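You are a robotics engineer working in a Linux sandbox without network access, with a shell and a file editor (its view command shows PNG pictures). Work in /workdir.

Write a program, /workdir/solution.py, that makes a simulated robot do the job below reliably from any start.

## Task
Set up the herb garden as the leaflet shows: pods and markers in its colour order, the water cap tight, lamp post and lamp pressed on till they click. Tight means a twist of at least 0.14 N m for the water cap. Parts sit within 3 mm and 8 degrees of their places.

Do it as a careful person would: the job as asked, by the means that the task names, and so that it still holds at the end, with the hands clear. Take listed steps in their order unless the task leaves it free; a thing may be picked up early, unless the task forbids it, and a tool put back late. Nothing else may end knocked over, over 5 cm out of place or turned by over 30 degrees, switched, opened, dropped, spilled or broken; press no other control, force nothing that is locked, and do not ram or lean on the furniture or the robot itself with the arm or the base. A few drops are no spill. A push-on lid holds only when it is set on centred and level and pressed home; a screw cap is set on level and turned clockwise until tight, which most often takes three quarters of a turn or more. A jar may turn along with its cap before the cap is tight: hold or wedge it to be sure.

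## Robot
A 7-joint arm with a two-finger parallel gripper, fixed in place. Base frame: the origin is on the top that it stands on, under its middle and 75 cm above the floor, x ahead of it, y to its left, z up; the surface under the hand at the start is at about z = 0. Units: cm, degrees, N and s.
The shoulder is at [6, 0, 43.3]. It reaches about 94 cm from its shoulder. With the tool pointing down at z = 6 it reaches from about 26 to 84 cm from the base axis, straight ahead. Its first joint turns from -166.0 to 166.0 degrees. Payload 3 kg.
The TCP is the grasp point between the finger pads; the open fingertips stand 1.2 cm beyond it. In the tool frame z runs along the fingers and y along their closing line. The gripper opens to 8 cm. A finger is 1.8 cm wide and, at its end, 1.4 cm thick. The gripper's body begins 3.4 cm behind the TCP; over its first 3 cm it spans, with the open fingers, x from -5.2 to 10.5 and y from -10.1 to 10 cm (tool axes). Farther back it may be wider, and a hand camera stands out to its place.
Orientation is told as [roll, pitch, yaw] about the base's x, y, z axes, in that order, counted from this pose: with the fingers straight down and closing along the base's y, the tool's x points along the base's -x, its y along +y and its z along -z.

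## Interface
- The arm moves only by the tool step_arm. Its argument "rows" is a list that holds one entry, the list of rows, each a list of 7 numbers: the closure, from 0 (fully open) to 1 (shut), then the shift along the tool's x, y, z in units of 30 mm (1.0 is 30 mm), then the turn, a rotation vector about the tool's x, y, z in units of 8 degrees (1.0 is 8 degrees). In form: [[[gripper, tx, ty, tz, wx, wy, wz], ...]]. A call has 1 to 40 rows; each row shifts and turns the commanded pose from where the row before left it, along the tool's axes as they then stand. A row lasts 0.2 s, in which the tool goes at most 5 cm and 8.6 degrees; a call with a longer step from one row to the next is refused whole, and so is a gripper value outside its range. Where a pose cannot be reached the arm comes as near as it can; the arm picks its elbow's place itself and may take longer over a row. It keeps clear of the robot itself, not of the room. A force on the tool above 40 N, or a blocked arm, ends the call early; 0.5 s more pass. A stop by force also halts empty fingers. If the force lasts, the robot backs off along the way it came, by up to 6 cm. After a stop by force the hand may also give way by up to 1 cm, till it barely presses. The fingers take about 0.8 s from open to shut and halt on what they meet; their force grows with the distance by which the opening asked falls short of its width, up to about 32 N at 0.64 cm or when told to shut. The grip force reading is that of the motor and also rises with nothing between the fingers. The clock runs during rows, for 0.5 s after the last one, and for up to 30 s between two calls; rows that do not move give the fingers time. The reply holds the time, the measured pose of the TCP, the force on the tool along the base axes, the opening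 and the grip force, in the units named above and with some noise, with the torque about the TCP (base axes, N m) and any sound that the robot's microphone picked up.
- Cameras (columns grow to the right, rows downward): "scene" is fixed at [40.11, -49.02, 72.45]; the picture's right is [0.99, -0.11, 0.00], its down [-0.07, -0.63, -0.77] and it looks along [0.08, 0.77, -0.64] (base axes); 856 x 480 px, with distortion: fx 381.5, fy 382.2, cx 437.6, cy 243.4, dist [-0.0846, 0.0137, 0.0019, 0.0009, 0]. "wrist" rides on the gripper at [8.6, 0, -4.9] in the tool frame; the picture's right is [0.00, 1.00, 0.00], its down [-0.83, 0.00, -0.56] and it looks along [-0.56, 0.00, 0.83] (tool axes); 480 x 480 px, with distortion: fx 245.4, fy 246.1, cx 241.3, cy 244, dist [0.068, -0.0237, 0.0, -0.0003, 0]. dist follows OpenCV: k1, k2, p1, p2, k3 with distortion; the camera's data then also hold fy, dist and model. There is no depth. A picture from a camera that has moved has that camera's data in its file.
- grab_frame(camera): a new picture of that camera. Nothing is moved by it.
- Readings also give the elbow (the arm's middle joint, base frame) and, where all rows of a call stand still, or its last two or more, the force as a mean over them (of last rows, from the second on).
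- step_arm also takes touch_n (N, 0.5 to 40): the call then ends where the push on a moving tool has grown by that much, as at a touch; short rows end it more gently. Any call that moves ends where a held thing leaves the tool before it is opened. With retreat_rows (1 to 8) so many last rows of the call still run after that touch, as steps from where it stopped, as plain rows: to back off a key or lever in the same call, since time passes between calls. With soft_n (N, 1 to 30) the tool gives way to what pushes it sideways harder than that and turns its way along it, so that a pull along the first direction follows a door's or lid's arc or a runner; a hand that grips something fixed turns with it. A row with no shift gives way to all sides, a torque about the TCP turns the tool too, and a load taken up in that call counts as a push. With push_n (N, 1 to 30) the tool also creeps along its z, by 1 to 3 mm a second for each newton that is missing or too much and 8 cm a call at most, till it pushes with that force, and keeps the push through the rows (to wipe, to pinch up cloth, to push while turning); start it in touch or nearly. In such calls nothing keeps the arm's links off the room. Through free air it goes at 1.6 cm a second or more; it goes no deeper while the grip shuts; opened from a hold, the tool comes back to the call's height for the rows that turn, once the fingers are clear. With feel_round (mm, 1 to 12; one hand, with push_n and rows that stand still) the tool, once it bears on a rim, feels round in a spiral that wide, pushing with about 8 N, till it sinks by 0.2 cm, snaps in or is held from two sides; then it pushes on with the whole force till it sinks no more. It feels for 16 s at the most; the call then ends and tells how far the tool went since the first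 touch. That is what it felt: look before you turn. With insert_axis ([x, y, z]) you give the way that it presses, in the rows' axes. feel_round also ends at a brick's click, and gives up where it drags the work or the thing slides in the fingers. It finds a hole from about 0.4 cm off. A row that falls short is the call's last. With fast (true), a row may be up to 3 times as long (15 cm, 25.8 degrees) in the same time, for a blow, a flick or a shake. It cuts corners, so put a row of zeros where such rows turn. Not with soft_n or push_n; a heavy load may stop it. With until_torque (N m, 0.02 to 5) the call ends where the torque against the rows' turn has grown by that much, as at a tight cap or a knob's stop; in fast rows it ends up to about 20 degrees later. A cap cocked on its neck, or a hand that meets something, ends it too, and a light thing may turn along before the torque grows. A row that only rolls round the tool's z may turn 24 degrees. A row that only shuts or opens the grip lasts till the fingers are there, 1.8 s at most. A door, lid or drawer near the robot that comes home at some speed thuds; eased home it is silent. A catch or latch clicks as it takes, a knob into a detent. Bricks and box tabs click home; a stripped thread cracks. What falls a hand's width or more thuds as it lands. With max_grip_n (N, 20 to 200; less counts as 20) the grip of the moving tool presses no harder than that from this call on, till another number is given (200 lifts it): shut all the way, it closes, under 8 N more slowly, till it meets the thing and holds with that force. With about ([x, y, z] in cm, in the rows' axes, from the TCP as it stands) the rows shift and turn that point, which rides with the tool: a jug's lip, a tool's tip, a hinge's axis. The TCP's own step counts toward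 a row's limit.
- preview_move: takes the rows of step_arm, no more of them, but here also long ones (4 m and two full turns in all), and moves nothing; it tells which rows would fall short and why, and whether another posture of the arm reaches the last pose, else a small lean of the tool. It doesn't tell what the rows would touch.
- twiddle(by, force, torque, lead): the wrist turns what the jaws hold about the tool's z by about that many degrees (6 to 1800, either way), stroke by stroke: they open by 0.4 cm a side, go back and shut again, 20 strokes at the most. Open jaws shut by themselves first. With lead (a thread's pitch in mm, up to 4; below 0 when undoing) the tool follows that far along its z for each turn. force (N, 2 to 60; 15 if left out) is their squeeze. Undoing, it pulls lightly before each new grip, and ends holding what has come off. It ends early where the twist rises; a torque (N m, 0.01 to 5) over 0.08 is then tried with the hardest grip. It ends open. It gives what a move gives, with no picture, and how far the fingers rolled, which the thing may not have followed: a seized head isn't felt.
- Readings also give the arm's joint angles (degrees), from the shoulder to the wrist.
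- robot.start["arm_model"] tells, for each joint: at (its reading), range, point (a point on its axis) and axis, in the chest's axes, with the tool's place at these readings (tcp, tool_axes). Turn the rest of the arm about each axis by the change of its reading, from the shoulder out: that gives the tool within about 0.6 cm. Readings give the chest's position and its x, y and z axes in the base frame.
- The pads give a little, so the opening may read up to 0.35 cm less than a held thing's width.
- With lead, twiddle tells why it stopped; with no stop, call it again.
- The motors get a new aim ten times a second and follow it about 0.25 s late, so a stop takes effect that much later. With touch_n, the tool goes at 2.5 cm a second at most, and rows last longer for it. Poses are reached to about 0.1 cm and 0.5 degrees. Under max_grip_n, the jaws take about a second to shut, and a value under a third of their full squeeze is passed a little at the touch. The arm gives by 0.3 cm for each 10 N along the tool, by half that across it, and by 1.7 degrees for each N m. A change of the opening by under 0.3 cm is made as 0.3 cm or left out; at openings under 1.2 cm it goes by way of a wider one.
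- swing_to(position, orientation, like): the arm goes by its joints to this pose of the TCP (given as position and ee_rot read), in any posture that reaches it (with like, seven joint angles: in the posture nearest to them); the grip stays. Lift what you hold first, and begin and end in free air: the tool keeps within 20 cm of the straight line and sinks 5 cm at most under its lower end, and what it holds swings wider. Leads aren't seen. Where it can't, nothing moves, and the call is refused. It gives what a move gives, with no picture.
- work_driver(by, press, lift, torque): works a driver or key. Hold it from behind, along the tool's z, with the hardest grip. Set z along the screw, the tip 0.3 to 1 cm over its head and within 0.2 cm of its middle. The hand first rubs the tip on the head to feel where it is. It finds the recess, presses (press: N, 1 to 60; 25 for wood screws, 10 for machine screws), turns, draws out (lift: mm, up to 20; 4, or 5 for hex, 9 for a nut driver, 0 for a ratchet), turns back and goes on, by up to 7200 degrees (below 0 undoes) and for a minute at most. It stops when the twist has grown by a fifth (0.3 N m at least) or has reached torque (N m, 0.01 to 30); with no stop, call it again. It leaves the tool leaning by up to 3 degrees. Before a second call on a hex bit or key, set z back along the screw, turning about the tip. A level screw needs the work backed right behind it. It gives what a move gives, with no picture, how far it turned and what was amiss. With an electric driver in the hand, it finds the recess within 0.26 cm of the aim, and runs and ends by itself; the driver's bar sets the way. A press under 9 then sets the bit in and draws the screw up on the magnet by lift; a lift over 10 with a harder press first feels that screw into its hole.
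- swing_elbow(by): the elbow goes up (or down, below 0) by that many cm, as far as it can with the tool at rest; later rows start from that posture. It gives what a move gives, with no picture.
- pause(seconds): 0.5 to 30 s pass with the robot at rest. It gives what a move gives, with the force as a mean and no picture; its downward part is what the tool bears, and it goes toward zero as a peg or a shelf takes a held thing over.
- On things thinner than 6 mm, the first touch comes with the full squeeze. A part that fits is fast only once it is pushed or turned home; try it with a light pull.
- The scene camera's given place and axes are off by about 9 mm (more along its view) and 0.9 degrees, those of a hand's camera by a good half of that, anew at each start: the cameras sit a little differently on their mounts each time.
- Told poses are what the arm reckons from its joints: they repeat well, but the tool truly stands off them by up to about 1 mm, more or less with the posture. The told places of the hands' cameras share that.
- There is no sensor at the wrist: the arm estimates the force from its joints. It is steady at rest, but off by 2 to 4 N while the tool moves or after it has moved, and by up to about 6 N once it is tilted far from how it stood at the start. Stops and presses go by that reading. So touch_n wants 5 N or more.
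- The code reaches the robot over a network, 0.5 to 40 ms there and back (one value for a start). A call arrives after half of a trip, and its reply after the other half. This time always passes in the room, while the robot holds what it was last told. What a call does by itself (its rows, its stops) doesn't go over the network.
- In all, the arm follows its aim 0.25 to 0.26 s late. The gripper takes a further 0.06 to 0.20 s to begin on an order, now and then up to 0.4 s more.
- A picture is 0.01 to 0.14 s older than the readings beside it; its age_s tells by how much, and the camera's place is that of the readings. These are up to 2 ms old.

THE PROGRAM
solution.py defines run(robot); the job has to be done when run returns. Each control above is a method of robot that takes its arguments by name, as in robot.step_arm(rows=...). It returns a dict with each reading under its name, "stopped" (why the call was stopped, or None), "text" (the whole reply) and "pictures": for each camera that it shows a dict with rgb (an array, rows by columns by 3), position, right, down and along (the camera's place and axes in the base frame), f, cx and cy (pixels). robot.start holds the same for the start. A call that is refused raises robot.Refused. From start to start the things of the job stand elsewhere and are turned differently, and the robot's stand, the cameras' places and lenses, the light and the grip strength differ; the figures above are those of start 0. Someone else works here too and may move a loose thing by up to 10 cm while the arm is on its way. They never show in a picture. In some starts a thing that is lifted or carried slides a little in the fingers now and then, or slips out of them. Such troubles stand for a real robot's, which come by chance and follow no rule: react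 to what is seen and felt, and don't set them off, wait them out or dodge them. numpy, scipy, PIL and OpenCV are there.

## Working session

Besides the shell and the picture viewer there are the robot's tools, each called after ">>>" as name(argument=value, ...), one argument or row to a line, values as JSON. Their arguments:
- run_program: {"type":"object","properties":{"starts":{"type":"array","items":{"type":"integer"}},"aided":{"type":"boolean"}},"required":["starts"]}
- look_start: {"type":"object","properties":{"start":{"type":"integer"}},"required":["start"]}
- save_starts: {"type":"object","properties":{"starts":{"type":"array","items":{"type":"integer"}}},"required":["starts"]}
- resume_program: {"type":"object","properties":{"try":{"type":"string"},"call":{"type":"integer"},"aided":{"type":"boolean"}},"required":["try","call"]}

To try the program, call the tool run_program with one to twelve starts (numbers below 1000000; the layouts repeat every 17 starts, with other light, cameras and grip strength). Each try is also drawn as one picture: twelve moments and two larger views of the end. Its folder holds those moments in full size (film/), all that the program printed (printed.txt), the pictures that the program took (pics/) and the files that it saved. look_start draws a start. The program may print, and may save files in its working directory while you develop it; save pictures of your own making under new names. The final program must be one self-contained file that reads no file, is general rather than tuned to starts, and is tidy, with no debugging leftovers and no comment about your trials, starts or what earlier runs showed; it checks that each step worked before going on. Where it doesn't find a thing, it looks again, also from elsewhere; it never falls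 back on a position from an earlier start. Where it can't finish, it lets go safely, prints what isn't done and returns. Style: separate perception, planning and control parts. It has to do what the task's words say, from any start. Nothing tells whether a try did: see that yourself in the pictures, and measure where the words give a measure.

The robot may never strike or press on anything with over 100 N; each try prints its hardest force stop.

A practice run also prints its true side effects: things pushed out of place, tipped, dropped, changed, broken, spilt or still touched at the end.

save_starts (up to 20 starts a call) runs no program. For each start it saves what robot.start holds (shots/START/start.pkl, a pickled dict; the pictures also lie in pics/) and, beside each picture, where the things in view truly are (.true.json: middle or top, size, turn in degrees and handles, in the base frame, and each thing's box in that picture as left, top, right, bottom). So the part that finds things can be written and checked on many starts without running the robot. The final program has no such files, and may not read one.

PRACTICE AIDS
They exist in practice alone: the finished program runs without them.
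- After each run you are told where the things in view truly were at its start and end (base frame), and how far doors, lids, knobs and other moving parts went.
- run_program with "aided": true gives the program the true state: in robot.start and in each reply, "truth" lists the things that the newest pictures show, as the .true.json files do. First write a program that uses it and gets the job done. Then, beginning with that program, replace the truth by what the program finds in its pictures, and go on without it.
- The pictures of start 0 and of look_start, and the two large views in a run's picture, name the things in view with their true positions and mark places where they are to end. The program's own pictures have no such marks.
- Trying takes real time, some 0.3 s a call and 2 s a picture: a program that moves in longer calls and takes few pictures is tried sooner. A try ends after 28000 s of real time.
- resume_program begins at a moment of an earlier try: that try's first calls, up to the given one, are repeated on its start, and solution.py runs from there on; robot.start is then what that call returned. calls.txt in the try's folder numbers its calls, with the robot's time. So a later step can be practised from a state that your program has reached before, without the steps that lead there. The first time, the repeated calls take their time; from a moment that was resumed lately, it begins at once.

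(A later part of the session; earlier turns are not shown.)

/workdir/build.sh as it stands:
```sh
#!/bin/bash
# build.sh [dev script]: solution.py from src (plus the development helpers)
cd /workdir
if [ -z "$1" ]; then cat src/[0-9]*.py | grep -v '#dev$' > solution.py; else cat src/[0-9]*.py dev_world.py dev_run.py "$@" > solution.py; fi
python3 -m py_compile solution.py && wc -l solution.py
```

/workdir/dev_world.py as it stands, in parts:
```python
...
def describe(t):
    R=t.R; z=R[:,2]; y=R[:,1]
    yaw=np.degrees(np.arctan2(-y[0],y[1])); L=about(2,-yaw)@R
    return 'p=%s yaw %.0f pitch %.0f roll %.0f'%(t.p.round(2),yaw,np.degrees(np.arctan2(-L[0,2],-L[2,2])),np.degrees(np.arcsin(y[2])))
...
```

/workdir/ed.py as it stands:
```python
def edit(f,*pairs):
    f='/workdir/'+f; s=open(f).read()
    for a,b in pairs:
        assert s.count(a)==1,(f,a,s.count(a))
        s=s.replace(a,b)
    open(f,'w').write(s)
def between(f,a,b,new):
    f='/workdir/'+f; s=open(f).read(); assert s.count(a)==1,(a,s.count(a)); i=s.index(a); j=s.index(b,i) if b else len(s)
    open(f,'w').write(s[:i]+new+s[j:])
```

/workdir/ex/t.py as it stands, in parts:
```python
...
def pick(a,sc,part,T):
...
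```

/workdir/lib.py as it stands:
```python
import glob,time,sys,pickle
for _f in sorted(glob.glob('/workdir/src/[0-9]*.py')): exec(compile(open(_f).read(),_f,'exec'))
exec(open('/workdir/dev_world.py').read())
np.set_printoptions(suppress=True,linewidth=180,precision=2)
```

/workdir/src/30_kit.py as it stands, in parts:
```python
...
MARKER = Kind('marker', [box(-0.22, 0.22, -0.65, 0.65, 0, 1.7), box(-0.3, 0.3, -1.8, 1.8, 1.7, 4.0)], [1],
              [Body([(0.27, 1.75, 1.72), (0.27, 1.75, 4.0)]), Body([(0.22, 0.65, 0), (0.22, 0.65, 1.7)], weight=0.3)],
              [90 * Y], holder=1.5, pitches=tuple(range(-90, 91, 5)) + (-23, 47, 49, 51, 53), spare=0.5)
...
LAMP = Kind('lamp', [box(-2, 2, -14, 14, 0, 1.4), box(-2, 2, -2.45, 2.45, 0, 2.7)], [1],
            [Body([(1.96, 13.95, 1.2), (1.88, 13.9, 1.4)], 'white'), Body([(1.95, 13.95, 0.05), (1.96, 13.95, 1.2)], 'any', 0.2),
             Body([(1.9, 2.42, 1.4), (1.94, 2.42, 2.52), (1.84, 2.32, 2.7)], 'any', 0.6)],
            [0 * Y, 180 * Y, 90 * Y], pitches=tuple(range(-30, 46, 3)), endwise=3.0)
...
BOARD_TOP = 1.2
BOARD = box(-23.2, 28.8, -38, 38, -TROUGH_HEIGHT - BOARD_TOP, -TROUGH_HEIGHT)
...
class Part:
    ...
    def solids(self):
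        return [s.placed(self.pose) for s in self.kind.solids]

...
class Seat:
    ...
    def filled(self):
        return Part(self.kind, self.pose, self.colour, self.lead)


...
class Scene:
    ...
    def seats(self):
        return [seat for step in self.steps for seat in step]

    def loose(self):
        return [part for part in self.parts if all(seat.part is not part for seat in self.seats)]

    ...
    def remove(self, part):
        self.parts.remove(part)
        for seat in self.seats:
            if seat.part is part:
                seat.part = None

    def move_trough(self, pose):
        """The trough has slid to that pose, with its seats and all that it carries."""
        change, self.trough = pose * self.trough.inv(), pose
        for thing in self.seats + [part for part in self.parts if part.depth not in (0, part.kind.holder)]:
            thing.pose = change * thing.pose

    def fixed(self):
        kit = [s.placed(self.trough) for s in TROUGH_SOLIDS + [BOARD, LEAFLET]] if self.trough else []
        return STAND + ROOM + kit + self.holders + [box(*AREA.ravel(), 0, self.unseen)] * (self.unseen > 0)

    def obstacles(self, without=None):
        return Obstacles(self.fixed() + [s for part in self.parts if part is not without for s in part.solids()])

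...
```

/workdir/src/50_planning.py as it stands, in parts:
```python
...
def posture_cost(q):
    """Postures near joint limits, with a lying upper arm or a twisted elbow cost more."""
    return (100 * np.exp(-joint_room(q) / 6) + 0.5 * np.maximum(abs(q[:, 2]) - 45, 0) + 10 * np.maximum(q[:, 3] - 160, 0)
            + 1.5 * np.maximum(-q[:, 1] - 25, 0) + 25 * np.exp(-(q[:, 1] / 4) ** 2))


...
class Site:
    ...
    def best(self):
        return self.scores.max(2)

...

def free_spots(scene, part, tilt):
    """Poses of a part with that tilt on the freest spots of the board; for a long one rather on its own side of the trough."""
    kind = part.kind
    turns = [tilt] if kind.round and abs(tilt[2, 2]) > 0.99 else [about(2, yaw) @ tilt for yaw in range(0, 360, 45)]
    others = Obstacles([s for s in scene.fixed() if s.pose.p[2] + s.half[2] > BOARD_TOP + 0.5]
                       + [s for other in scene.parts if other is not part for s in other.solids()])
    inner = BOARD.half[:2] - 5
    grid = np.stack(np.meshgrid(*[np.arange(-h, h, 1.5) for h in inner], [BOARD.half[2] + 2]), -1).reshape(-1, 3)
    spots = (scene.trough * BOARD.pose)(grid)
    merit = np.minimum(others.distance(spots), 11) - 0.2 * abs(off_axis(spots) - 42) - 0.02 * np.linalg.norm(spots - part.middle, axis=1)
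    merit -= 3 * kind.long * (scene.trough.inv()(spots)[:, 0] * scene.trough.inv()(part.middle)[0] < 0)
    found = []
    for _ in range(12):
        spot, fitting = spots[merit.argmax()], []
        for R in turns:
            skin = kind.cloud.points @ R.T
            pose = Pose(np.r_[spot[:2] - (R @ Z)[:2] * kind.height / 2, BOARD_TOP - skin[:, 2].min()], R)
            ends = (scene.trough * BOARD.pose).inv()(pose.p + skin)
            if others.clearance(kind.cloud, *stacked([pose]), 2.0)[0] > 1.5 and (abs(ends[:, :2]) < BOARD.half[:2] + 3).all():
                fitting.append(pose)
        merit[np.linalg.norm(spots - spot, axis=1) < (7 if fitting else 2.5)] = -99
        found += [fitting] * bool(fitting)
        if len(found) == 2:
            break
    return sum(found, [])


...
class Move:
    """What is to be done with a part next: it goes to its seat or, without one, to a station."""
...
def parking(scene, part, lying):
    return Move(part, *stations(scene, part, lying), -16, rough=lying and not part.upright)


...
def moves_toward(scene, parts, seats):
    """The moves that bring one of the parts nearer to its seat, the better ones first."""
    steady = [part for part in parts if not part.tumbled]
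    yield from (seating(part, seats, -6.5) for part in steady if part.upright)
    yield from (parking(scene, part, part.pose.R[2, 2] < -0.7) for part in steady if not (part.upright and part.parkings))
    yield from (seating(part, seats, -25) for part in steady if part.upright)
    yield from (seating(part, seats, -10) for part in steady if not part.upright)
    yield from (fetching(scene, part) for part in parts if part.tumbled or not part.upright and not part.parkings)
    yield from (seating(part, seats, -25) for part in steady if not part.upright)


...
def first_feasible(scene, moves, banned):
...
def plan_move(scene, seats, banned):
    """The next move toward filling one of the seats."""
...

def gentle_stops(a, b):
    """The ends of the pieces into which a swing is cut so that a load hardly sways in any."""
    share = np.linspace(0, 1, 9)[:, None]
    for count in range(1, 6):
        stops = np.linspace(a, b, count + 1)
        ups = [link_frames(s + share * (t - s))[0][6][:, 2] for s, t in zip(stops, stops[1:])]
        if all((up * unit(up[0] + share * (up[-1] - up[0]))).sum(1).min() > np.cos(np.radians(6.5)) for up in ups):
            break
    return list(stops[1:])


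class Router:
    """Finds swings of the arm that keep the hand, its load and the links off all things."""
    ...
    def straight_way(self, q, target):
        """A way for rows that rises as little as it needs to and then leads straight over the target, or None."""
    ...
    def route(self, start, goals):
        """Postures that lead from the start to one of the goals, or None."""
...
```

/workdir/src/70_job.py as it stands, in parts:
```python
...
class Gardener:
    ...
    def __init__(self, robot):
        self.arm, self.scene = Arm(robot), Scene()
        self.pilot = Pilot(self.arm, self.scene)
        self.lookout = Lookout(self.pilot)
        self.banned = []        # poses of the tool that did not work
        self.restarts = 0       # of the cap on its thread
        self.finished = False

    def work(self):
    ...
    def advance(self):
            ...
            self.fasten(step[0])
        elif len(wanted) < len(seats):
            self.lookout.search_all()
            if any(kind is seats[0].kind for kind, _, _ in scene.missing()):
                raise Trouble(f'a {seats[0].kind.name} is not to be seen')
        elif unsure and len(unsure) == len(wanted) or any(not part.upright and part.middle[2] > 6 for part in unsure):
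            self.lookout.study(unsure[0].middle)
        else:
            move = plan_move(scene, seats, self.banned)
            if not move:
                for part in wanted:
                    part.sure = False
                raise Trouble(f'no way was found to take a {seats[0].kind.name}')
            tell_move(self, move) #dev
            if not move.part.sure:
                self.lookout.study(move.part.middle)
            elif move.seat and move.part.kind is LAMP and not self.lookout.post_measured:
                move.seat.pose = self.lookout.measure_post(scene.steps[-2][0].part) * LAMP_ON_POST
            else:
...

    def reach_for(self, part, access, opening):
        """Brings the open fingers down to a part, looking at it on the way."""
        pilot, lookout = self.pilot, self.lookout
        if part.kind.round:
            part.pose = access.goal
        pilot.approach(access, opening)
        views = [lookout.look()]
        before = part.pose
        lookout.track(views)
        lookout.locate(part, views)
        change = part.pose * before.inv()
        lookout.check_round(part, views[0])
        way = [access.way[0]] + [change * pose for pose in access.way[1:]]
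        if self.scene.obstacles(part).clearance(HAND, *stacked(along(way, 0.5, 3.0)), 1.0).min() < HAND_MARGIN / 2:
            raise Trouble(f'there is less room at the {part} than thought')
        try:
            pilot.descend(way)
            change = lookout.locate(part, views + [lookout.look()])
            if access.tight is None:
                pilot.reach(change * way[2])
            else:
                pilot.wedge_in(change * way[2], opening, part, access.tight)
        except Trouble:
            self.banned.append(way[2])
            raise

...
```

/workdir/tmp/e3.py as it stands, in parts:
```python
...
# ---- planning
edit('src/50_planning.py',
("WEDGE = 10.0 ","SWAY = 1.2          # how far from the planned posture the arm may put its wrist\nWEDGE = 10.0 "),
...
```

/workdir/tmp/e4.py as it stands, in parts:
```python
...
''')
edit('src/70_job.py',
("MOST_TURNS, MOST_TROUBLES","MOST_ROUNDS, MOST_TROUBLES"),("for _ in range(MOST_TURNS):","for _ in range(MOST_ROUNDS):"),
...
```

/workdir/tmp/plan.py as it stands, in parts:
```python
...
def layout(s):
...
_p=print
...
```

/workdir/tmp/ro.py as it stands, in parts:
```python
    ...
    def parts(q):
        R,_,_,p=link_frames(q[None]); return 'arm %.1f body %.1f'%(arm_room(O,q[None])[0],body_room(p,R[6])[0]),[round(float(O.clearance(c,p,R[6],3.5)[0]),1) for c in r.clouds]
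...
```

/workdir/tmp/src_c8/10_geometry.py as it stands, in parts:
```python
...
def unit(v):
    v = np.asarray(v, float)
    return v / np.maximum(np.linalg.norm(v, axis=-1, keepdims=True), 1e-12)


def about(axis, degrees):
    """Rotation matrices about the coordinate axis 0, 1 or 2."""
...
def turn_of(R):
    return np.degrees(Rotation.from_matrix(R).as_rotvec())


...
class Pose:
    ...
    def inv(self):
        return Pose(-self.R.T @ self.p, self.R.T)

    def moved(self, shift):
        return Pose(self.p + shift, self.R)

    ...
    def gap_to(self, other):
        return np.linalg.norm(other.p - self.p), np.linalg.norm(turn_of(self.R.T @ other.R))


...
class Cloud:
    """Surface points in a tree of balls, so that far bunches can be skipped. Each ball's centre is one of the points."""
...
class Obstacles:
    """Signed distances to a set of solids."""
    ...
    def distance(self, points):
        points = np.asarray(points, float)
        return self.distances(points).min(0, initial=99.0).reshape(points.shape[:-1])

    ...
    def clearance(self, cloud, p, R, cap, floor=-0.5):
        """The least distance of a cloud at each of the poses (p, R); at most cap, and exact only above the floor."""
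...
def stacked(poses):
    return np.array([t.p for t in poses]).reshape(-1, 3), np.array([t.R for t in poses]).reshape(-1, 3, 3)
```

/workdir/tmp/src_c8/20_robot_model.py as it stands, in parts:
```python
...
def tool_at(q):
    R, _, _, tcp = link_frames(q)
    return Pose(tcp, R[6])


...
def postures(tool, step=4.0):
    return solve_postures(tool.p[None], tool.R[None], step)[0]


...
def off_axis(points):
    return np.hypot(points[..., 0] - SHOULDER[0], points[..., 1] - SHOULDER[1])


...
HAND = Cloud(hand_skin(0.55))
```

```bash
cd /workdir; python3 - <<'E'
exec(open('ed.py').read())
edit('src/50_planning.py',
("""    others = Obstacles([s for s in scene.fixed() if s.pose.p[2] + s.half[2] > BOARD_TOP + 0.5]
                       + [s for other in scene.parts if other is not part for s in other.solids()])
    inner""","""    others = things_round(scene, part)
    inner"""),
("def free_spots(scene, part, tilt):",'''def things_round(scene, part):
    """All that rises above the board, but for the part."""
    return Obstacles([s for s in scene.fixed() if s.pose.p[2] + s.half[2] > BOARD_TOP + 0.5]
                     + [s for other in scene.parts if other is not part for s in other.solids()])


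def free_spots(scene, part, tilt):'''),
("""    yield from (parking(scene, part, part.pose.R[2, 2] < -0.7) for part in steady if not (part.upright and part.parkings))
""","""    yield from (parking(scene, part, part.pose.R[2, 2] < -0.7) for part in steady if not part.upright or part.parkings <= part.kind.long)
"""),
("def gentle_stops(a, b):",'''def will_be_handy(scene, lamp):
    """Whether the lamp can still be taken with ease once all else is in place and the trough has slid a little toward it."""
    slid = Pose(0.5 * unit((lamp.middle - scene.trough.p) * [1, 0, 0]))
    seated = [replace(seat.filled(), pose=slid * seat.pose) for seat in scene.seats if seat.kind is not LAMP]
    later = replace(scene, trough=slid * scene.trough, parts=seated + [lamp], steps=[])
    return first_feasible(later, [replace(parking(later, lamp, False), worst=-9)], []) is not None


def plan_ahead(scene, banned):
    """The move along its length that the lamp needs so as not to be hemmed in by the parts before it; or None."""
    lamp = next((part for part in scene.loose() if part.kind is LAMP and part.upright and not part.tumbled), None)
    if not lamp or will_be_handy(scene, lamp):
        return None
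    others = things_round(scene, lamp)
    goals = (lamp.pose * Pose(shift * Y) for shift in (6, -6, 4.5, -4.5, 9, -9, 12, -12))
    return first_feasible(scene, (Move(lamp, [goal], 0.0, -12) for goal in goals
                                  if others.clearance(LAMP.cloud, *stacked([goal]), 1.0)[0] > 0.6
                                  and will_be_handy(scene, replace(lamp, pose=goal))), banned)


def gentle_stops(a, b):'''))
edit('src/70_job.py',
("""        self.restarts = 0       # of the cap on its thread
""","""        self.restarts = 0       # of the cap on its thread
        self.looks_ahead = 3    # how often it may still be tried to move the lamp in good time
"""),
("""            move = plan_move(scene, seats, self.banned)
            if not move:
""","""            early = self.looks_ahead and plan_ahead(scene, self.banned)
            self.looks_ahead = self.looks_ahead - 1 if early else 0
            move = early or plan_move(scene, seats, self.banned)
            if not move:
"""))
E
cat > tmp/lamp6.py <<'E'
exec(open('tmp/plan.py').read().split("for s in map")[0])
s=int(sys.argv[1]); dy=5*(s in (4,5,6,8,12,13))
def show(sc,m,t):
    T=m.transfer; q=T.pick.postures[posture_cost(T.pick.postures).argmin()]; ob=sc.obstacles(m.part)
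    r=Router(ob,4.7,Cloud(T.grasp.pose.inv()(LAMP.cloud.points)))
    w=r.straight_way(q,T.place.way[0]) if T.pick.way[0].gap_to(T.place.way[0])[1]<30 else None
    rt=None if w else r.route(q,T.place.postures)
    _p('    %.1f'%T.score,describe(T.pick.way[2]),'clear %.2f'%ob.clearance(HAND,*stacked([T.pick.way[2]]),3)[0],(T.pick.way[0].p-T.pick.way[1].p).round(1),q.round(),'->',describe(T.place.way[2]),(T.place.way[0].p-T.place.way[1].p).round(1),'straight %.0f'%(w[0].p[2]-T.pick.way[0].p[2]) if w else 'route %s'%(rt and [tool_at(x).p.round().tolist() for x in rt]),'%.0fs'%(time.time()-t),flush=True)
for dx,y,flip in eval(sys.argv[2]):
    sc=layout(s)
    lamp=next(p for p in sc.parts if p.kind is LAMP); lamp.pose=Pose((24.45+dx,y+dy,1.2),about(2,flip))
    _p(s,lamp.pose.p)
    for _ in range(3):
        t=time.time(); m=plan_ahead(sc,[])
        if not m: _p('    none %.0fs'%(time.time()-t)); break
        show(sc,m,t); lamp.pose=m.transfer.place.goal; lamp.parkings+=1
    for step in sc.steps[:7]:
        for x in step: x.part=x.filled()
    sc.parts=[x.part for x in sc.seats if x.part]+[lamp]; sc.move_trough(sc.trough.moved((-0.6,-0.2,0)))
    for _ in range(3):
        t=time.time(); m=plan_move(sc,sc.steps[7],[])
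        if not m: _p('    NOPLAN'); break
        show(sc,m,t); lamp.pose=m.transfer.place.goal; lamp.parkings+=1
        if m.seat: break
E
S=2 timeout 500 python3 tmp/lamp6.py 2 "(0,8.7,0),(0.2,8.6,180),(-0.2,8.8,0),(0,2,0)" > tmp/a.txt &  S=2 timeout 500 python3 tmp/lamp6.py 4 "(0,8.7,0),(0.2,8.6,180),(-0.2,8.8,0),(0,0,0)" > tmp/b.txt; wait; cat tmp/a.txt tmp/b.txt
```

```text
2 [24.45  8.7   1.2 ]
    none 3s
    -14.5 p=[22.14  8.7   4.4 ] yaw -0 pitch 15 roll 0 clear 0.37 [0.  2.9 4.8] [ 44.  19.   8. 163. 128.  -0. -76.] -> p=[26.4  47.81  4.4 ] yaw -90 pitch 15 roll 0 [0.  0.  5.6] route [[23.0, 15.0, 19.0], [27.0, 34.0, 18.0], [26.0, 48.0, 12.0]] 11s
    0.0 p=[26.25 45.5   4.1 ] yaw -0 pitch -12 roll 0 clear 2.27 [0.  0.  5.6] [120.  43. -42. 133.  53.  19.  35.] -> p=[40.2  19.35 23.7 ] yaw 90 pitch -12 roll 0 [0.  0.  5.1] route [[36.0, 34.0, 22.0], [40.0, 19.0, 31.0]] 0s
2 [24.65  8.6   1.2 ]
    none 0s
    -14.8 p=[22.34  8.6   4.4 ] yaw -0 pitch 15 roll 0 clear 0.31 [0.  2.9 4.8] [ 43.  19.   9. 163. 127.  -1. -76.] -> p=[26.4  47.81  4.4 ] yaw -90 pitch 15 roll 0 [0.  0.  5.6] route [[23.0, 15.0, 19.0], [27.0, 34.0, 18.0], [26.0, 48.0, 12.0]] 14s
    -0.1 p=[26.25 45.5   4.1 ] yaw 180 pitch 15 roll 0 clear 2.49 [0.  0.  5.6] [ 22.  39.  41. 131. -79.  37. -52.] -> p=[40.2  19.65 23.7 ] yaw 90 pitch 15 roll 0 [0.  0.  5.1] route [[40.0, 20.0, 31.0]] 1s
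2 [24.25  8.8   1.2 ]
    none 1s
    -13.0 p=[22.23  8.8   4.4 ] yaw -0 pitch 15 roll 0 clear 0.37 [0.  2.9 4.8] [ 43.  19.   9. 163. 128.  -1. -76.] -> p=[26.4  47.52  4.4 ] yaw -90 pitch 15 roll 0 [0.  0.  5.6] route [[23.0, 15.0, 19.0], [27.0, 34.0, 18.0], [26.0, 48.0, 12.0]] 8s
    0.0 p=[26.25 45.5   4.1 ] yaw -0 pitch -12 roll 0 clear 2.27 [0.  0.  5.6] [120.  43. -42. 133.  53.  19.  35.] -> p=[40.2  19.35 23.7 ] yaw 90 pitch -12 roll 0 [0.  0.  5.1] route [[36.0, 34.0, 22.0], [40.0, 19.0, 31.0]] 0s
2 [24.45  2.    1.2 ]
    none 1s
    NOPLAN
4 [24.45 13.7   1.2 ]
    none 3s
    -7.4 p=[24.45 13.7   4.4 ] yaw 180 pitch 30 roll 0 clear 1.25 [0.  2.9 4.8] [ 113.   29.  -49.  161. -151.   14.   41.] -> p=[17.4 43.   4.4] yaw 180 pitch 30 roll 0 [ 0.  -2.9  4.8] straight 0 1s
    0.6 p=[17.4  43.15  3.8 ] yaw 90 pitch -0 roll 0 clear 2.38 [0.  0.  5.6] [ 20.  38.  45. 139. -67.  28.  32.] -> p=[40.2  24.65 23.4 ] yaw 90 pitch -0 roll 0 [0.  0.  5.1] straight -0 0s
4 [24.65 13.6   1.2 ]
    none 1s
    -7.4 p=[24.65 13.6   4.4 ] yaw 180 pitch 30 roll 0 clear 1.28 [0.  2.9 4.8] [ 112.   29.  -49.  161. -152.   14.   41.] -> p=[17.4 43.   4.4] yaw 180 pitch 30 roll 0 [ 0.  -2.9  4.8] straight 0 1s
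    0.0 p=[17.4  43.15  3.8 ] yaw 90 pitch 12 roll 0 clear 3.00 [0.  0.  5.6] [ 28.  37.  42. 134. -48.  40.  20.] -> p=[40.2  24.35 23.4 ] yaw -90 pitch 12 roll 0 [0.  0.  5.1] route [[40.0, 24.0, 31.0]] 0s
4 [24.25 13.8   1.2 ]
    none 1s
    -7.5 p=[24.54 13.8   4.4 ] yaw 180 pitch 30 roll 0 clear 1.28 [0.  2.9 4.8] [ 113.   29.  -49.  161. -151.   14.   41.] -> p=[17.69 43.    4.4 ] yaw 180 pitch 30 roll 0 [ 0.  -2.9  4.8] straight -0 1s
    0.6 p=[17.4  43.15  3.8 ] yaw 90 pitch -0 roll 0 clear 2.38 [0.  0.  5.6] [ 20.  38.  45. 139. -67.  28.  32.] -> p=[40.2  24.65 23.4 ] yaw 90 pitch -0 roll 0 [0.  0.  5.1] straight -0 0s
4 [24.45  5.    1.2 ]
    -11.5 p=[26.18  5.    4.7 ] yaw -0 pitch -3 roll 0 clear 0.61 [0.  2.9 4.8] [  43.   19.   -7.  159.  149.    1. -112.] -> p=[26.18  9.5   4.7 ] yaw -0 pitch -3 roll 0 [0.  0.  5.6] straight -0 5s
    none 1s
    -8.5 p=[25.32  9.5   4.7 ] yaw -0 pitch -0 roll 0 clear 0.40 [0.  0.  5.6] [  30.   18.    8.  158.  147.   -5. -109.] -> p=[18.27 43.    4.7 ] yaw -0 pitch -0 roll 0 [ 0.  -2.9  4.8] route [[25.0, 26.0, 19.0], [18.0, 40.0, 12.0]] 2s
    0.6 p=[17.4  43.15  3.8 ] yaw 90 pitch -0 roll 0 clear 2.38 [0.  0.  5.6] [ 20.  38.  45. 139. -67.  28.  32.] -> p=[40.2  24.65 23.4 ] yaw 90 pitch -0 roll 0 [0.  0.  5.1] straight -0 0s
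```

```bash
cd /workdir; python3 - <<'E'
exec(open('ed.py').read())
between('src/50_planning.py',"def free_spots(scene, part, tilt):","@dataclass\nclass Move:",'''def free_spots(scene, part, tilt):
    """Poses of a part with that tilt on the freest spots of the board; for a long one rather on its own side of the trough."""
    kind, others, board = part.kind, things_round(scene, part), scene.trough * BOARD.pose
    turns = [tilt] if kind.round and abs(tilt[2, 2]) > 0.99 else [about(2, yaw) @ tilt for yaw in range(0, 360, 45)]
    grid = np.meshgrid(*[np.arange(-h, h, 1.5) for h in BOARD.half[:2] - 5], [BOARD.half[2] + 2])
    spots = board(np.stack(grid, -1).reshape(-1, 3))
    merit = np.minimum(others.distance(spots), 11) - 0.2 * abs(off_axis(spots) - 42) - 0.02 * np.linalg.norm(spots - part.middle, axis=1)
    merit -= 3 * kind.long * (scene.trough.inv()(spots)[:, 0] * scene.trough.inv()(part.middle)[0] < 0)
    spots = spots[np.argsort(-merit)[:250]]
    goals = []
    for R in turns:
        skin = kind.cloud.points @ R.T
        p = np.c_[spots[:, :2] - (R @ Z)[:2] * kind.height / 2, np.full(len(spots), BOARD_TOP - skin[:, 2].min())]
        ends = board.inv()(p[:, None] + [skin.min(0), skin.max(0)])
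        p = p[(abs(ends[..., :2]) < BOARD.half[:2] + 3).all((1, 2))]
        p = p[others.clearance(kind.cloud, p, np.broadcast_to(R, (len(p), 3, 3)), 2.0, 1.5) > 1.5]
        apart = p[np.linalg.norm(p - p[:1], axis=1) > 7]
        goals += [Pose(place, R) for place in (*p[:1], *apart[:1])]
    return goals


''')
E
S=2 timeout 500 python3 tmp/lamp6.py 2 "(0,8.7,0),(0.2,8.6,180),(-0.2,8.8,0),(0,2,0)" > tmp/a.txt &  S=2 timeout 500 python3 tmp/lamp6.py 4 "(0,8.7,0),(0.2,8.6,180),(0,0,0)" > tmp/b.txt; wait; cat tmp/a.txt tmp/b.txt
```

```text
2 [24.45  8.7   1.2 ]
    none 3s
    -13.0 p=[22.14  8.7   4.4 ] yaw -0 pitch 15 roll 0 clear 0.37 [0.  2.9 4.8] [ 44.  19.   8. 163. 128.  -0. -76.] -> p=[ 30.77 -14.63   4.4 ] yaw 45 pitch 15 roll 0 [0.  0.  5.6] route None 8s
    -0.3 p=[ 32.5 -13.1   4.1] yaw -45 pitch 21 roll 0 clear 2.43 [0.  0.  5.6] [ 26.  24. -44. 156.  47.  37. -19.] -> p=[40.2  19.35 23.7 ] yaw -90 pitch 21 roll 0 [0.  0.  5.1] route [[37.0, -12.0, 29.0], [40.0, 19.0, 31.0]] 1s
2 [24.65  8.6   1.2 ]
    none 1s
    -13.3 p=[22.34  8.6   4.4 ] yaw -0 pitch 15 roll 0 clear 0.31 [0.  2.9 4.8] [ 43.  19.   9. 163. 127.  -1. -76.] -> p=[ 30.77 -14.63   4.4 ] yaw 45 pitch 15 roll 0 [0.  0.  5.6] route None 10s
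    0.1 p=[ 32.5 -13.1   4.1] yaw -45 pitch 18 roll 0 clear 2.25 [0.  0.  5.6] [ 24.  22. -42. 157.  48.  32. -19.] -> p=[40.2  19.65 23.7 ] yaw 90 pitch 18 roll 0 [0.  0.  5.1] route [[37.0, -1.0, 19.0], [38.0, 6.0, 28.0], [40.0, 20.0, 31.0]] 0s
2 [24.25  8.8   1.2 ]
    none 1s
    -11.5 p=[22.23  8.8   4.4 ] yaw -0 pitch 15 roll 0 clear 0.37 [0.  2.9 4.8] [ 43.  19.   9. 163. 128.  -1. -76.] -> p=[ 30.97 -14.43   4.4 ] yaw 45 pitch 15 roll 0 [0.  0.  5.6] route None 4s
    -0.3 p=[ 32.5 -13.1   4.1] yaw -45 pitch 21 roll 0 clear 2.43 [0.  0.  5.6] [ 26.  24. -44. 156.  47.  37. -19.] -> p=[40.2  19.35 23.7 ] yaw -90 pitch 21 roll 0 [0.  0.  5.1] route [[37.0, -12.0, 29.0], [40.0, 19.0, 31.0]] 0s
2 [24.45  2.    1.2 ]
    none 1s
    NOPLAN
4 [24.45 13.7   1.2 ]
    none 4s
    -7.1 p=[24.45 13.7   4.4 ] yaw 180 pitch 30 roll 0 clear 1.25 [0.  2.9 4.8] [ 113.   29.  -49.  161. -151.   14.   41.] -> p=[24.9 46.   4.4] yaw 180 pitch 30 roll 0 [ 0.  -2.9  4.8] straight 0 1s
    0.6 p=[24.9  46.15  3.8 ] yaw 90 pitch -0 roll 0 clear 2.85 [0.  0.  5.6] [ 16.  43.  44. 130. -62.  33.  20.] -> p=[40.2  24.65 23.4 ] yaw 90 pitch -0 roll 0 [0.  0.  5.1] straight -0 0s
4 [24.65 13.6   1.2 ]
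    none 1s
    -7.1 p=[24.65 13.6   4.4 ] yaw 180 pitch 30 roll 0 clear 1.28 [0.  2.9 4.8] [ 112.   29.  -49.  161. -152.   14.   41.] -> p=[24.9 46.   4.4] yaw 180 pitch 30 roll 0 [ 0.  -2.9  4.8] straight 0 1s
    0.0 p=[24.9  45.85  3.8 ] yaw -90 pitch -0 roll 0 clear 3.00 [0.  0.  5.6] [  16.   43.   44.  130.  -62.   32. -160.] -> p=[40.2  24.65 23.4 ] yaw 90 pitch -0 roll 0 [0.  0.  5.1] route [[13.0, 49.0, 30.0], [40.0, 25.0, 31.0]] 1s
4 [24.45  5.    1.2 ]
    -11.5 p=[26.18  5.    4.7 ] yaw -0 pitch -3 roll 0 clear 0.61 [0.  2.9 4.8] [  43.   19.   -7.  159.  149.    1. -112.] -> p=[26.18  9.5   4.7 ] yaw -0 pitch -3 roll 0 [0.  0.  5.6] straight -0 6s
    none 2s
    -8.5 p=[25.32  9.5   4.7 ] yaw -0 pitch -0 roll 0 clear 0.40 [0.  0.  5.6] [  30.   18.    8.  158.  147.   -5. -109.] -> p=[18.27 43.    4.7 ] yaw -0 pitch -0 roll 0 [ 0.  -2.9  4.8] route [[25.0, 26.0, 19.0], [18.0, 40.0, 12.0]] 2s
    0.6 p=[17.4  43.15  3.8 ] yaw 90 pitch -0 roll 0 clear 2.38 [0.  0.  5.6] [ 20.  38.  45. 139. -67.  28.  32.] -> p=[40.2  24.65 23.4 ] yaw 90 pitch -0 roll 0 [0.  0.  5.1] straight -0 0s
```

```bash
cd /workdir; cat > tmp/lamp7.py <<'E'
exec(open('tmp/plan.py').read().split("for s in map")[0])
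sc=layout(2); lamp=next(p for p in sc.parts if p.kind is LAMP); lamp.pose=Pose((24.45,8.7,1.2))
slid=Pose((-0.5,0,0))
seated = [replace(seat.filled(), pose=slid * seat.pose) for seat in sc.seats if seat.kind is not LAMP]
for y in (8.7,13.2,14.7,17.7):
    l=replace(lamp,pose=Pose((24.45,y,1.2)))
    later=replace(sc,trough=slid*sc.trough,parts=seated+[l],steps=[])
    m=parking(later,l,False)
    if y==8.7: _p([(g.p.round(1).tolist(),round(turn_of(g.R)[2])) for g in m.goals])
    m=first_feasible(later,[m],[])
    _p(y,things_round(sc,lamp).clearance(LAMP.cloud,*stacked([l.pose]),1.0),m and (m.transfer.score,describe(m.transfer.pick.way[2]),describe(m.transfer.place.way[2])))
    m=first_feasible(sc,[Move(lamp,[l.pose],0.0,-16)],[])
    _p('   now',m and (m.transfer.score,describe(m.transfer.pick.way[2]),describe(m.transfer.place.way[2])))
E
S=2 timeout 500 python3 tmp/lamp7.py
```

```text
[([19.0, 39.7, 1.2], 0), ([23.5, 33.7, 1.2], 0), ([32.5, -12.8, 1.2], 45), ([25.0, 45.7, 1.2], 90), ([32.5, 45.7, 1.2], 90), ([22.0, 42.7, 1.2], 135), ([29.5, 44.2, 1.2], 135), ([19.0, 39.7, 1.2], 180), ([23.5, 33.7, 1.2], 180), ([32.5, -12.8, 1.2], -135), ([25.0, 45.7, 1.2], -90), ([32.5, 45.7, 1.2], -90), ([22.0, 42.7, 1.2], -45), ([29.5, 44.2, 1.2], -45)]
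8.7 [1.] (np.float64(-11.679898263415907), 'p=[22.43  8.7   4.4 ] yaw -0 pitch 15 roll 0', 'p=[ 31.07 -14.23   4.4 ] yaw 45 pitch 15 roll 0')
   now (np.float64(-8.084144021811149), 'p=[24.74  8.7   4.7 ] yaw 180 pitch 9 roll 0', 'p=[24.74  8.7   4.7 ] yaw 180 pitch 9 roll 0')
13.2 [-0.75] (np.float64(-7.167710787264273), 'p=[24.45 13.2   4.4 ] yaw 180 pitch 30 roll 0', 'p=[19.  39.7  4.4] yaw 180 pitch 30 roll 0')
   now None
14.7 [-0.9] (np.float64(-6.6439330210494365), 'p=[24.45 14.7   4.4 ] yaw 180 pitch 30 roll 0', 'p=[19.  39.7  4.4] yaw 180 pitch 30 roll 0')
   now None
17.7 [-0.9] (np.float64(-5.965782485062196), 'p=[24.45 17.7   4.4 ] yaw 180 pitch 30 roll 0', 'p=[19.  39.7  4.4] yaw 180 pitch 30 roll 0')
   now None
```

```bash
cd /workdir; python3 - <<'E'
exec(open('ed.py').read())
between('src/50_planning.py',"    spots = spots[np.argsort(-merit)[:250]]","@dataclass\nclass Move:",'''    best, found = np.argsort(-merit)[:250], []
    for R in turns:
        skin = kind.cloud.points @ R.T
        p = np.c_[spots[:, :2] - (R @ Z)[:2] * kind.height / 2, np.full(len(spots), BOARD_TOP - skin[:, 2].min())]
        ends = board.inv()(p[best, None] + [skin.min(0), skin.max(0)])
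        fit = best[(abs(ends[..., :2]) < BOARD.half[:2] + 3).all((1, 2))]
        fit = fit[others.clearance(kind.cloud, p[fit], np.broadcast_to(R, (len(fit), 3, 3)), 2.0, 1.5) > 1.5]
        apart = fit[np.linalg.norm(p[fit] - p[fit[:1]], axis=1) > 7]
        found += [(merit[k], Pose(p[k], R)) for k in (*fit[:1], *apart[:1])]
    return [pose for value, pose in found if value > max(value for value, _ in found) - 2.5]


''')
edit('src/70_job.py',
("""            early = self.looks_ahead and plan_ahead(scene, self.banned)
            self.looks_ahead = self.looks_ahead - 1 if early else 0
            move = early or plan_move(scene, seats, self.banned)
""","""            move = seats[0].kind is MARKER and self.early_move() or plan_move(scene, seats, self.banned)
"""),
("    def reach_for(self, part, access, opening):",'''    def early_move(self):
        """What is to be done with the lamp before the markers go in beside it."""
        move = self.looks_ahead and plan_ahead(self.scene, self.banned)
        self.looks_ahead = self.looks_ahead - 1 if move else 0
        return move

    def reach_for(self, part, access, opening):'''))
s=open('tmp/lamp6.py').read()
s=s.replace("    _p(s,lamp.pose.p)\n","""    _p(s,lamp.pose.p)
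    for step in sc.steps[:3]:
        for x in step:
            p=next((p for p in sc.loose() if (p.kind,p.colour)==(x.kind,x.colour)),None)
            if p: sc.parts.remove(p)
            x.part=x.filled(); sc.parts.append(x.part)
    sc.move_trough(sc.trough.moved((-0.2,0,0)))
""").replace("(-0.6,-0.2,0)","(-0.4,-0.2,0)")
open('tmp/lamp6.py','w').write(s)
E
S=2 timeout 500 python3 tmp/lamp6.py 2 "(0,8.7,0),(0.2,8.6,180),(-0.2,8.8,0),(0,2,0),(0,-1,0)" > tmp/a.txt &  S=2 timeout 500 python3 tmp/lamp6.py 4 "(0,8.7,0),(0.2,8.6,180),(0,0,0),(0,-3,0)" > tmp/b.txt; wait; cat tmp/a.txt tmp/b.txt
```

```text
2 [24.45  8.7   1.2 ]
    -10.6 p=[25.32  8.7   4.7 ] yaw -0 pitch -0 roll 0 clear 0.40 [0.  0.  5.6] [  29.   18.    7.  158.  148.   -4. -112.] -> p=[25.32 14.7   4.7 ] yaw -0 pitch -0 roll 0 [0.  0.  5.6] straight 0 4s
    none 1s
    -6.6 p=[24.45 14.7   4.4 ] yaw 180 pitch 30 roll 0 clear 1.25 [0.  2.9 4.8] [ 114.   30.  -49.  160. -150.   12.   41.] -> p=[18.9 39.5  4.4] yaw 180 pitch 30 roll 0 [0.  0.  5.6] straight -0 1s
    0.5 p=[18.9  39.65  3.5 ] yaw 90 pitch -0 roll 0 clear 3.00 [0.  0.  5.6] [ 16.  36.  44. 143. -71.  26.  32.] -> p=[40.2  19.65 23.1 ] yaw 90 pitch -0 roll 0 [0.  0.  5.1] straight 0 0s
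2 [24.65  8.6   1.2 ]
    -10.0 p=[26.09  8.6   4.7 ] yaw -0 pitch -3 roll 0 clear 0.57 [0.  0.  5.6] [  41.   17.   -4.  159.  149.   -1. -112.] -> p=[26.09 14.6   4.7 ] yaw -0 pitch -3 roll 0 [0.  0.  5.6] straight -0 2s
    none 1s
    -6.6 p=[24.65 14.6   4.4 ] yaw 180 pitch 30 roll 0 clear 1.28 [0.  2.9 4.8] [ 113.   30.  -49.  160. -151.   13.   41.] -> p=[18.9 39.5  4.4] yaw 180 pitch 30 roll 0 [0.  0.  5.6] straight 0 1s
    0.1 p=[18.9  39.65  3.5 ] yaw 90 pitch 3 roll 0 clear 3.00 [0.  0.  5.6] [ 16.  37.  45. 142. -66.  29.  29.] -> p=[40.2  19.35 23.1 ] yaw -90 pitch 3 roll 0 [0.  0.  5.1] route [[14.0, 44.0, 28.0], [40.0, 19.0, 31.0]] 1s
2 [24.25  8.8   1.2 ]
    -10.9 p=[25.41  8.8   4.7 ] yaw -0 pitch -0 roll 0 clear 0.40 [0.  0.  5.6] [  29.   18.    7.  158.  148.   -4. -112.] -> p=[25.41 14.8   4.7 ] yaw -0 pitch -0 roll 0 [0.  0.  5.6] straight 0 2s
    none 1s
    -6.7 p=[24.54 14.8   4.4 ] yaw 180 pitch 30 roll 0 clear 1.28 [0.  2.9 4.8] [ 112.   29.  -49.  160. -149.   13.   38.] -> p=[19.19 39.5   4.4 ] yaw 180 pitch 30 roll 0 [0.  0.  5.6] straight -0 1s
    0.5 p=[18.9  39.65  3.5 ] yaw 90 pitch -0 roll 0 clear 3.00 [0.  0.  5.6] [ 16.  36.  44. 143. -71.  26.  32.] -> p=[40.2  19.65 23.1 ] yaw 90 pitch -0 roll 0 [0.  0.  5.1] straight 0 0s
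2 [24.45  2.    1.2 ]
    none 5s
    NOPLAN
2 [24.45 -1.    1.2 ]
    none 5s
    NOPLAN
4 [24.45 13.7   1.2 ]
    none 3s
    -7.4 p=[24.45 13.7   4.4 ] yaw 180 pitch 30 roll 0 clear 1.25 [0.  2.9 4.8] [ 113.   29.  -49.  161. -151.   14.   41.] -> p=[17.4 43.   4.4] yaw 180 pitch 30 roll 0 [ 0.  -2.9  4.8] straight 0 1s
    0.6 p=[17.4  43.15  3.8 ] yaw 90 pitch -0 roll 0 clear 2.38 [0.  0.  5.6] [ 20.  38.  45. 139. -67.  28.  32.] -> p=[40.2  24.65 23.4 ] yaw 90 pitch -0 roll 0 [0.  0.  5.1] straight -0 0s
4 [24.65 13.6   1.2 ]
    none 1s
    -7.4 p=[24.65 13.6   4.4 ] yaw 180 pitch 30 roll 0 clear 1.28 [0.  2.9 4.8] [ 112.   29.  -49.  161. -152.   14.   41.] -> p=[17.4 43.   4.4] yaw 180 pitch 30 roll 0 [ 0.  -2.9  4.8] straight 0 1s
    0.0 p=[17.4  43.15  3.8 ] yaw 90 pitch 12 roll 0 clear 3.00 [0.  0.  5.6] [ 28.  37.  42. 134. -48.  40.  20.] -> p=[40.2  24.35 23.4 ] yaw -90 pitch 12 roll 0 [0.  0.  5.1] route [[40.0, 24.0, 31.0]] 0s
4 [24.45  5.    1.2 ]
    -11.5 p=[26.18  5.    4.7 ] yaw -0 pitch -3 roll 0 clear 0.61 [0.  2.9 4.8] [  43.   19.   -7.  159.  149.    1. -112.] -> p=[26.18  9.5   4.7 ] yaw -0 pitch -3 roll 0 [0.  0.  5.6] straight -0 4s
    none 1s
    -8.5 p=[25.32  9.5   4.7 ] yaw -0 pitch -0 roll 0 clear 0.40 [0.  0.  5.6] [  30.   18.    8.  158.  147.   -5. -109.] -> p=[18.27 43.    4.7 ] yaw -0 pitch -0 roll 0 [ 0.  -2.9  4.8] route [[25.0, 26.0, 19.0], [18.0, 40.0, 12.0]] 2s
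    0.6 p=[17.4  43.15  3.8 ] yaw 90 pitch -0 roll 0 clear 2.38 [0.  0.  5.6] [ 20.  38.  45. 139. -67.  28.  32.] -> p=[40.2  24.65 23.4 ] yaw 90 pitch -0 roll 0 [0.  0.  5.1] straight -0 0s
4 [24.45  2.    1.2 ]
    none 6s
    NOPLAN
```

```bash
cd /workdir; sed -i 's/Move(lamp, \[goal\], 0.0, -12)/Move(lamp, [goal], 0.0, -16)/' src/50_planning.py; grep -h "fingers rolled" runs/026_start102/out.txt | cut -c1-300 | head -3; grep -h "turned" runs/026_start102/out.txt | head -3; (S="2 6" timeout 400 python3 tmp/plan.py > tmp/a.txt & S="4 11" timeout 400 python3 tmp/plan.py > tmp/b.txt; wait); cat tmp/a.txt tmp/b.txt; ./build.sh ex/none.py
```

```text
        1177.0 [33.96  1.05 11.55] F [-0.4, -2.3, 0.8] gap 5.39 ['fingers rolled: 400.0', 'strokes: 3']
        1238.6 [33.89  0.98 11.2 ] F [-0.7, -1.1, 0.7] gap 5.39 ['fingers rolled: 400.0', 'strokes: 7']
        1257.1 [33.7   0.85 11.05] F [0.2, -0.8, -0.6] gap 5.42 ['fingers rolled: 97.0', 'strokes: 3', 'stopped: the twist at the wrist rose to the torque asked for']
      turned 400.0 False [33.95  1.05 11.54] [ 29.8  26.9 -41.9 158.4 -92.1 -17.7  83.7]
      turned 800.0 False [33.81  1.05 11.19] [ 14.9  21.1 -27.5 164.  -72.2  -9.8  41. ]
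      turned 897.0 True [33.89  1.08 11.16] [ 12.5  18.7 -20.4 169.4 -41.7  -9.3  59.5]
2 43s net -1, net -1, net -1, net -2, yel -1, gre -1, pur -2, red -1, dom 0, dom 1, dom -1, dom -0, yel>st -4, yel -2, gre>st -4, gre -1, pur>st -7, pur -1, red>st -4, red -1, flo -0, wat -6, lam -1, lam>st -8, lam 1
6 48s net -1, net -1, net -1, net_>st -3, net_>st -1, net -1, yel -1, gre -1, red -1, pur_>st -1, pur -1, dom 1, dom -0, dom 0, dom_>st -4, dom 0, red>st -2 7s, red -1, pur>st -4 7s, pur -1, gre>st -4 6s, gre -2, yel>st -6, yel -2, flo -1, wat -5, lam -0, lam>st -7, lam 1
4 70s net -1, net -1, net -1, net -1, yel -1, red -1, gre -1, pur -1, dom 0, dom 0, dom 0, dom_>st -1, dom 0, red>st -2 12s, red -1, pur>st -4 7s, pur -1, gre>st -4 10s, gre -2, yel>st -6 5s, yel -2, flo -1, wat -5, lam -0, lam>st -7, lam 1
11 44s net -1, net -1, net -1, net_>st -1, net -2, gre -2, red -1, yel -1, pur -2, dom 1, dom -0, dom 0, dom_>st -1, dom 0, yel>st -4, yel -2, gre>st -4, gre -1, pur>st -7, pur -1, red>st -4, red -1, flo -0, wat -6, lam -1, lam>st -8, lam 1
2706 solution.py
```

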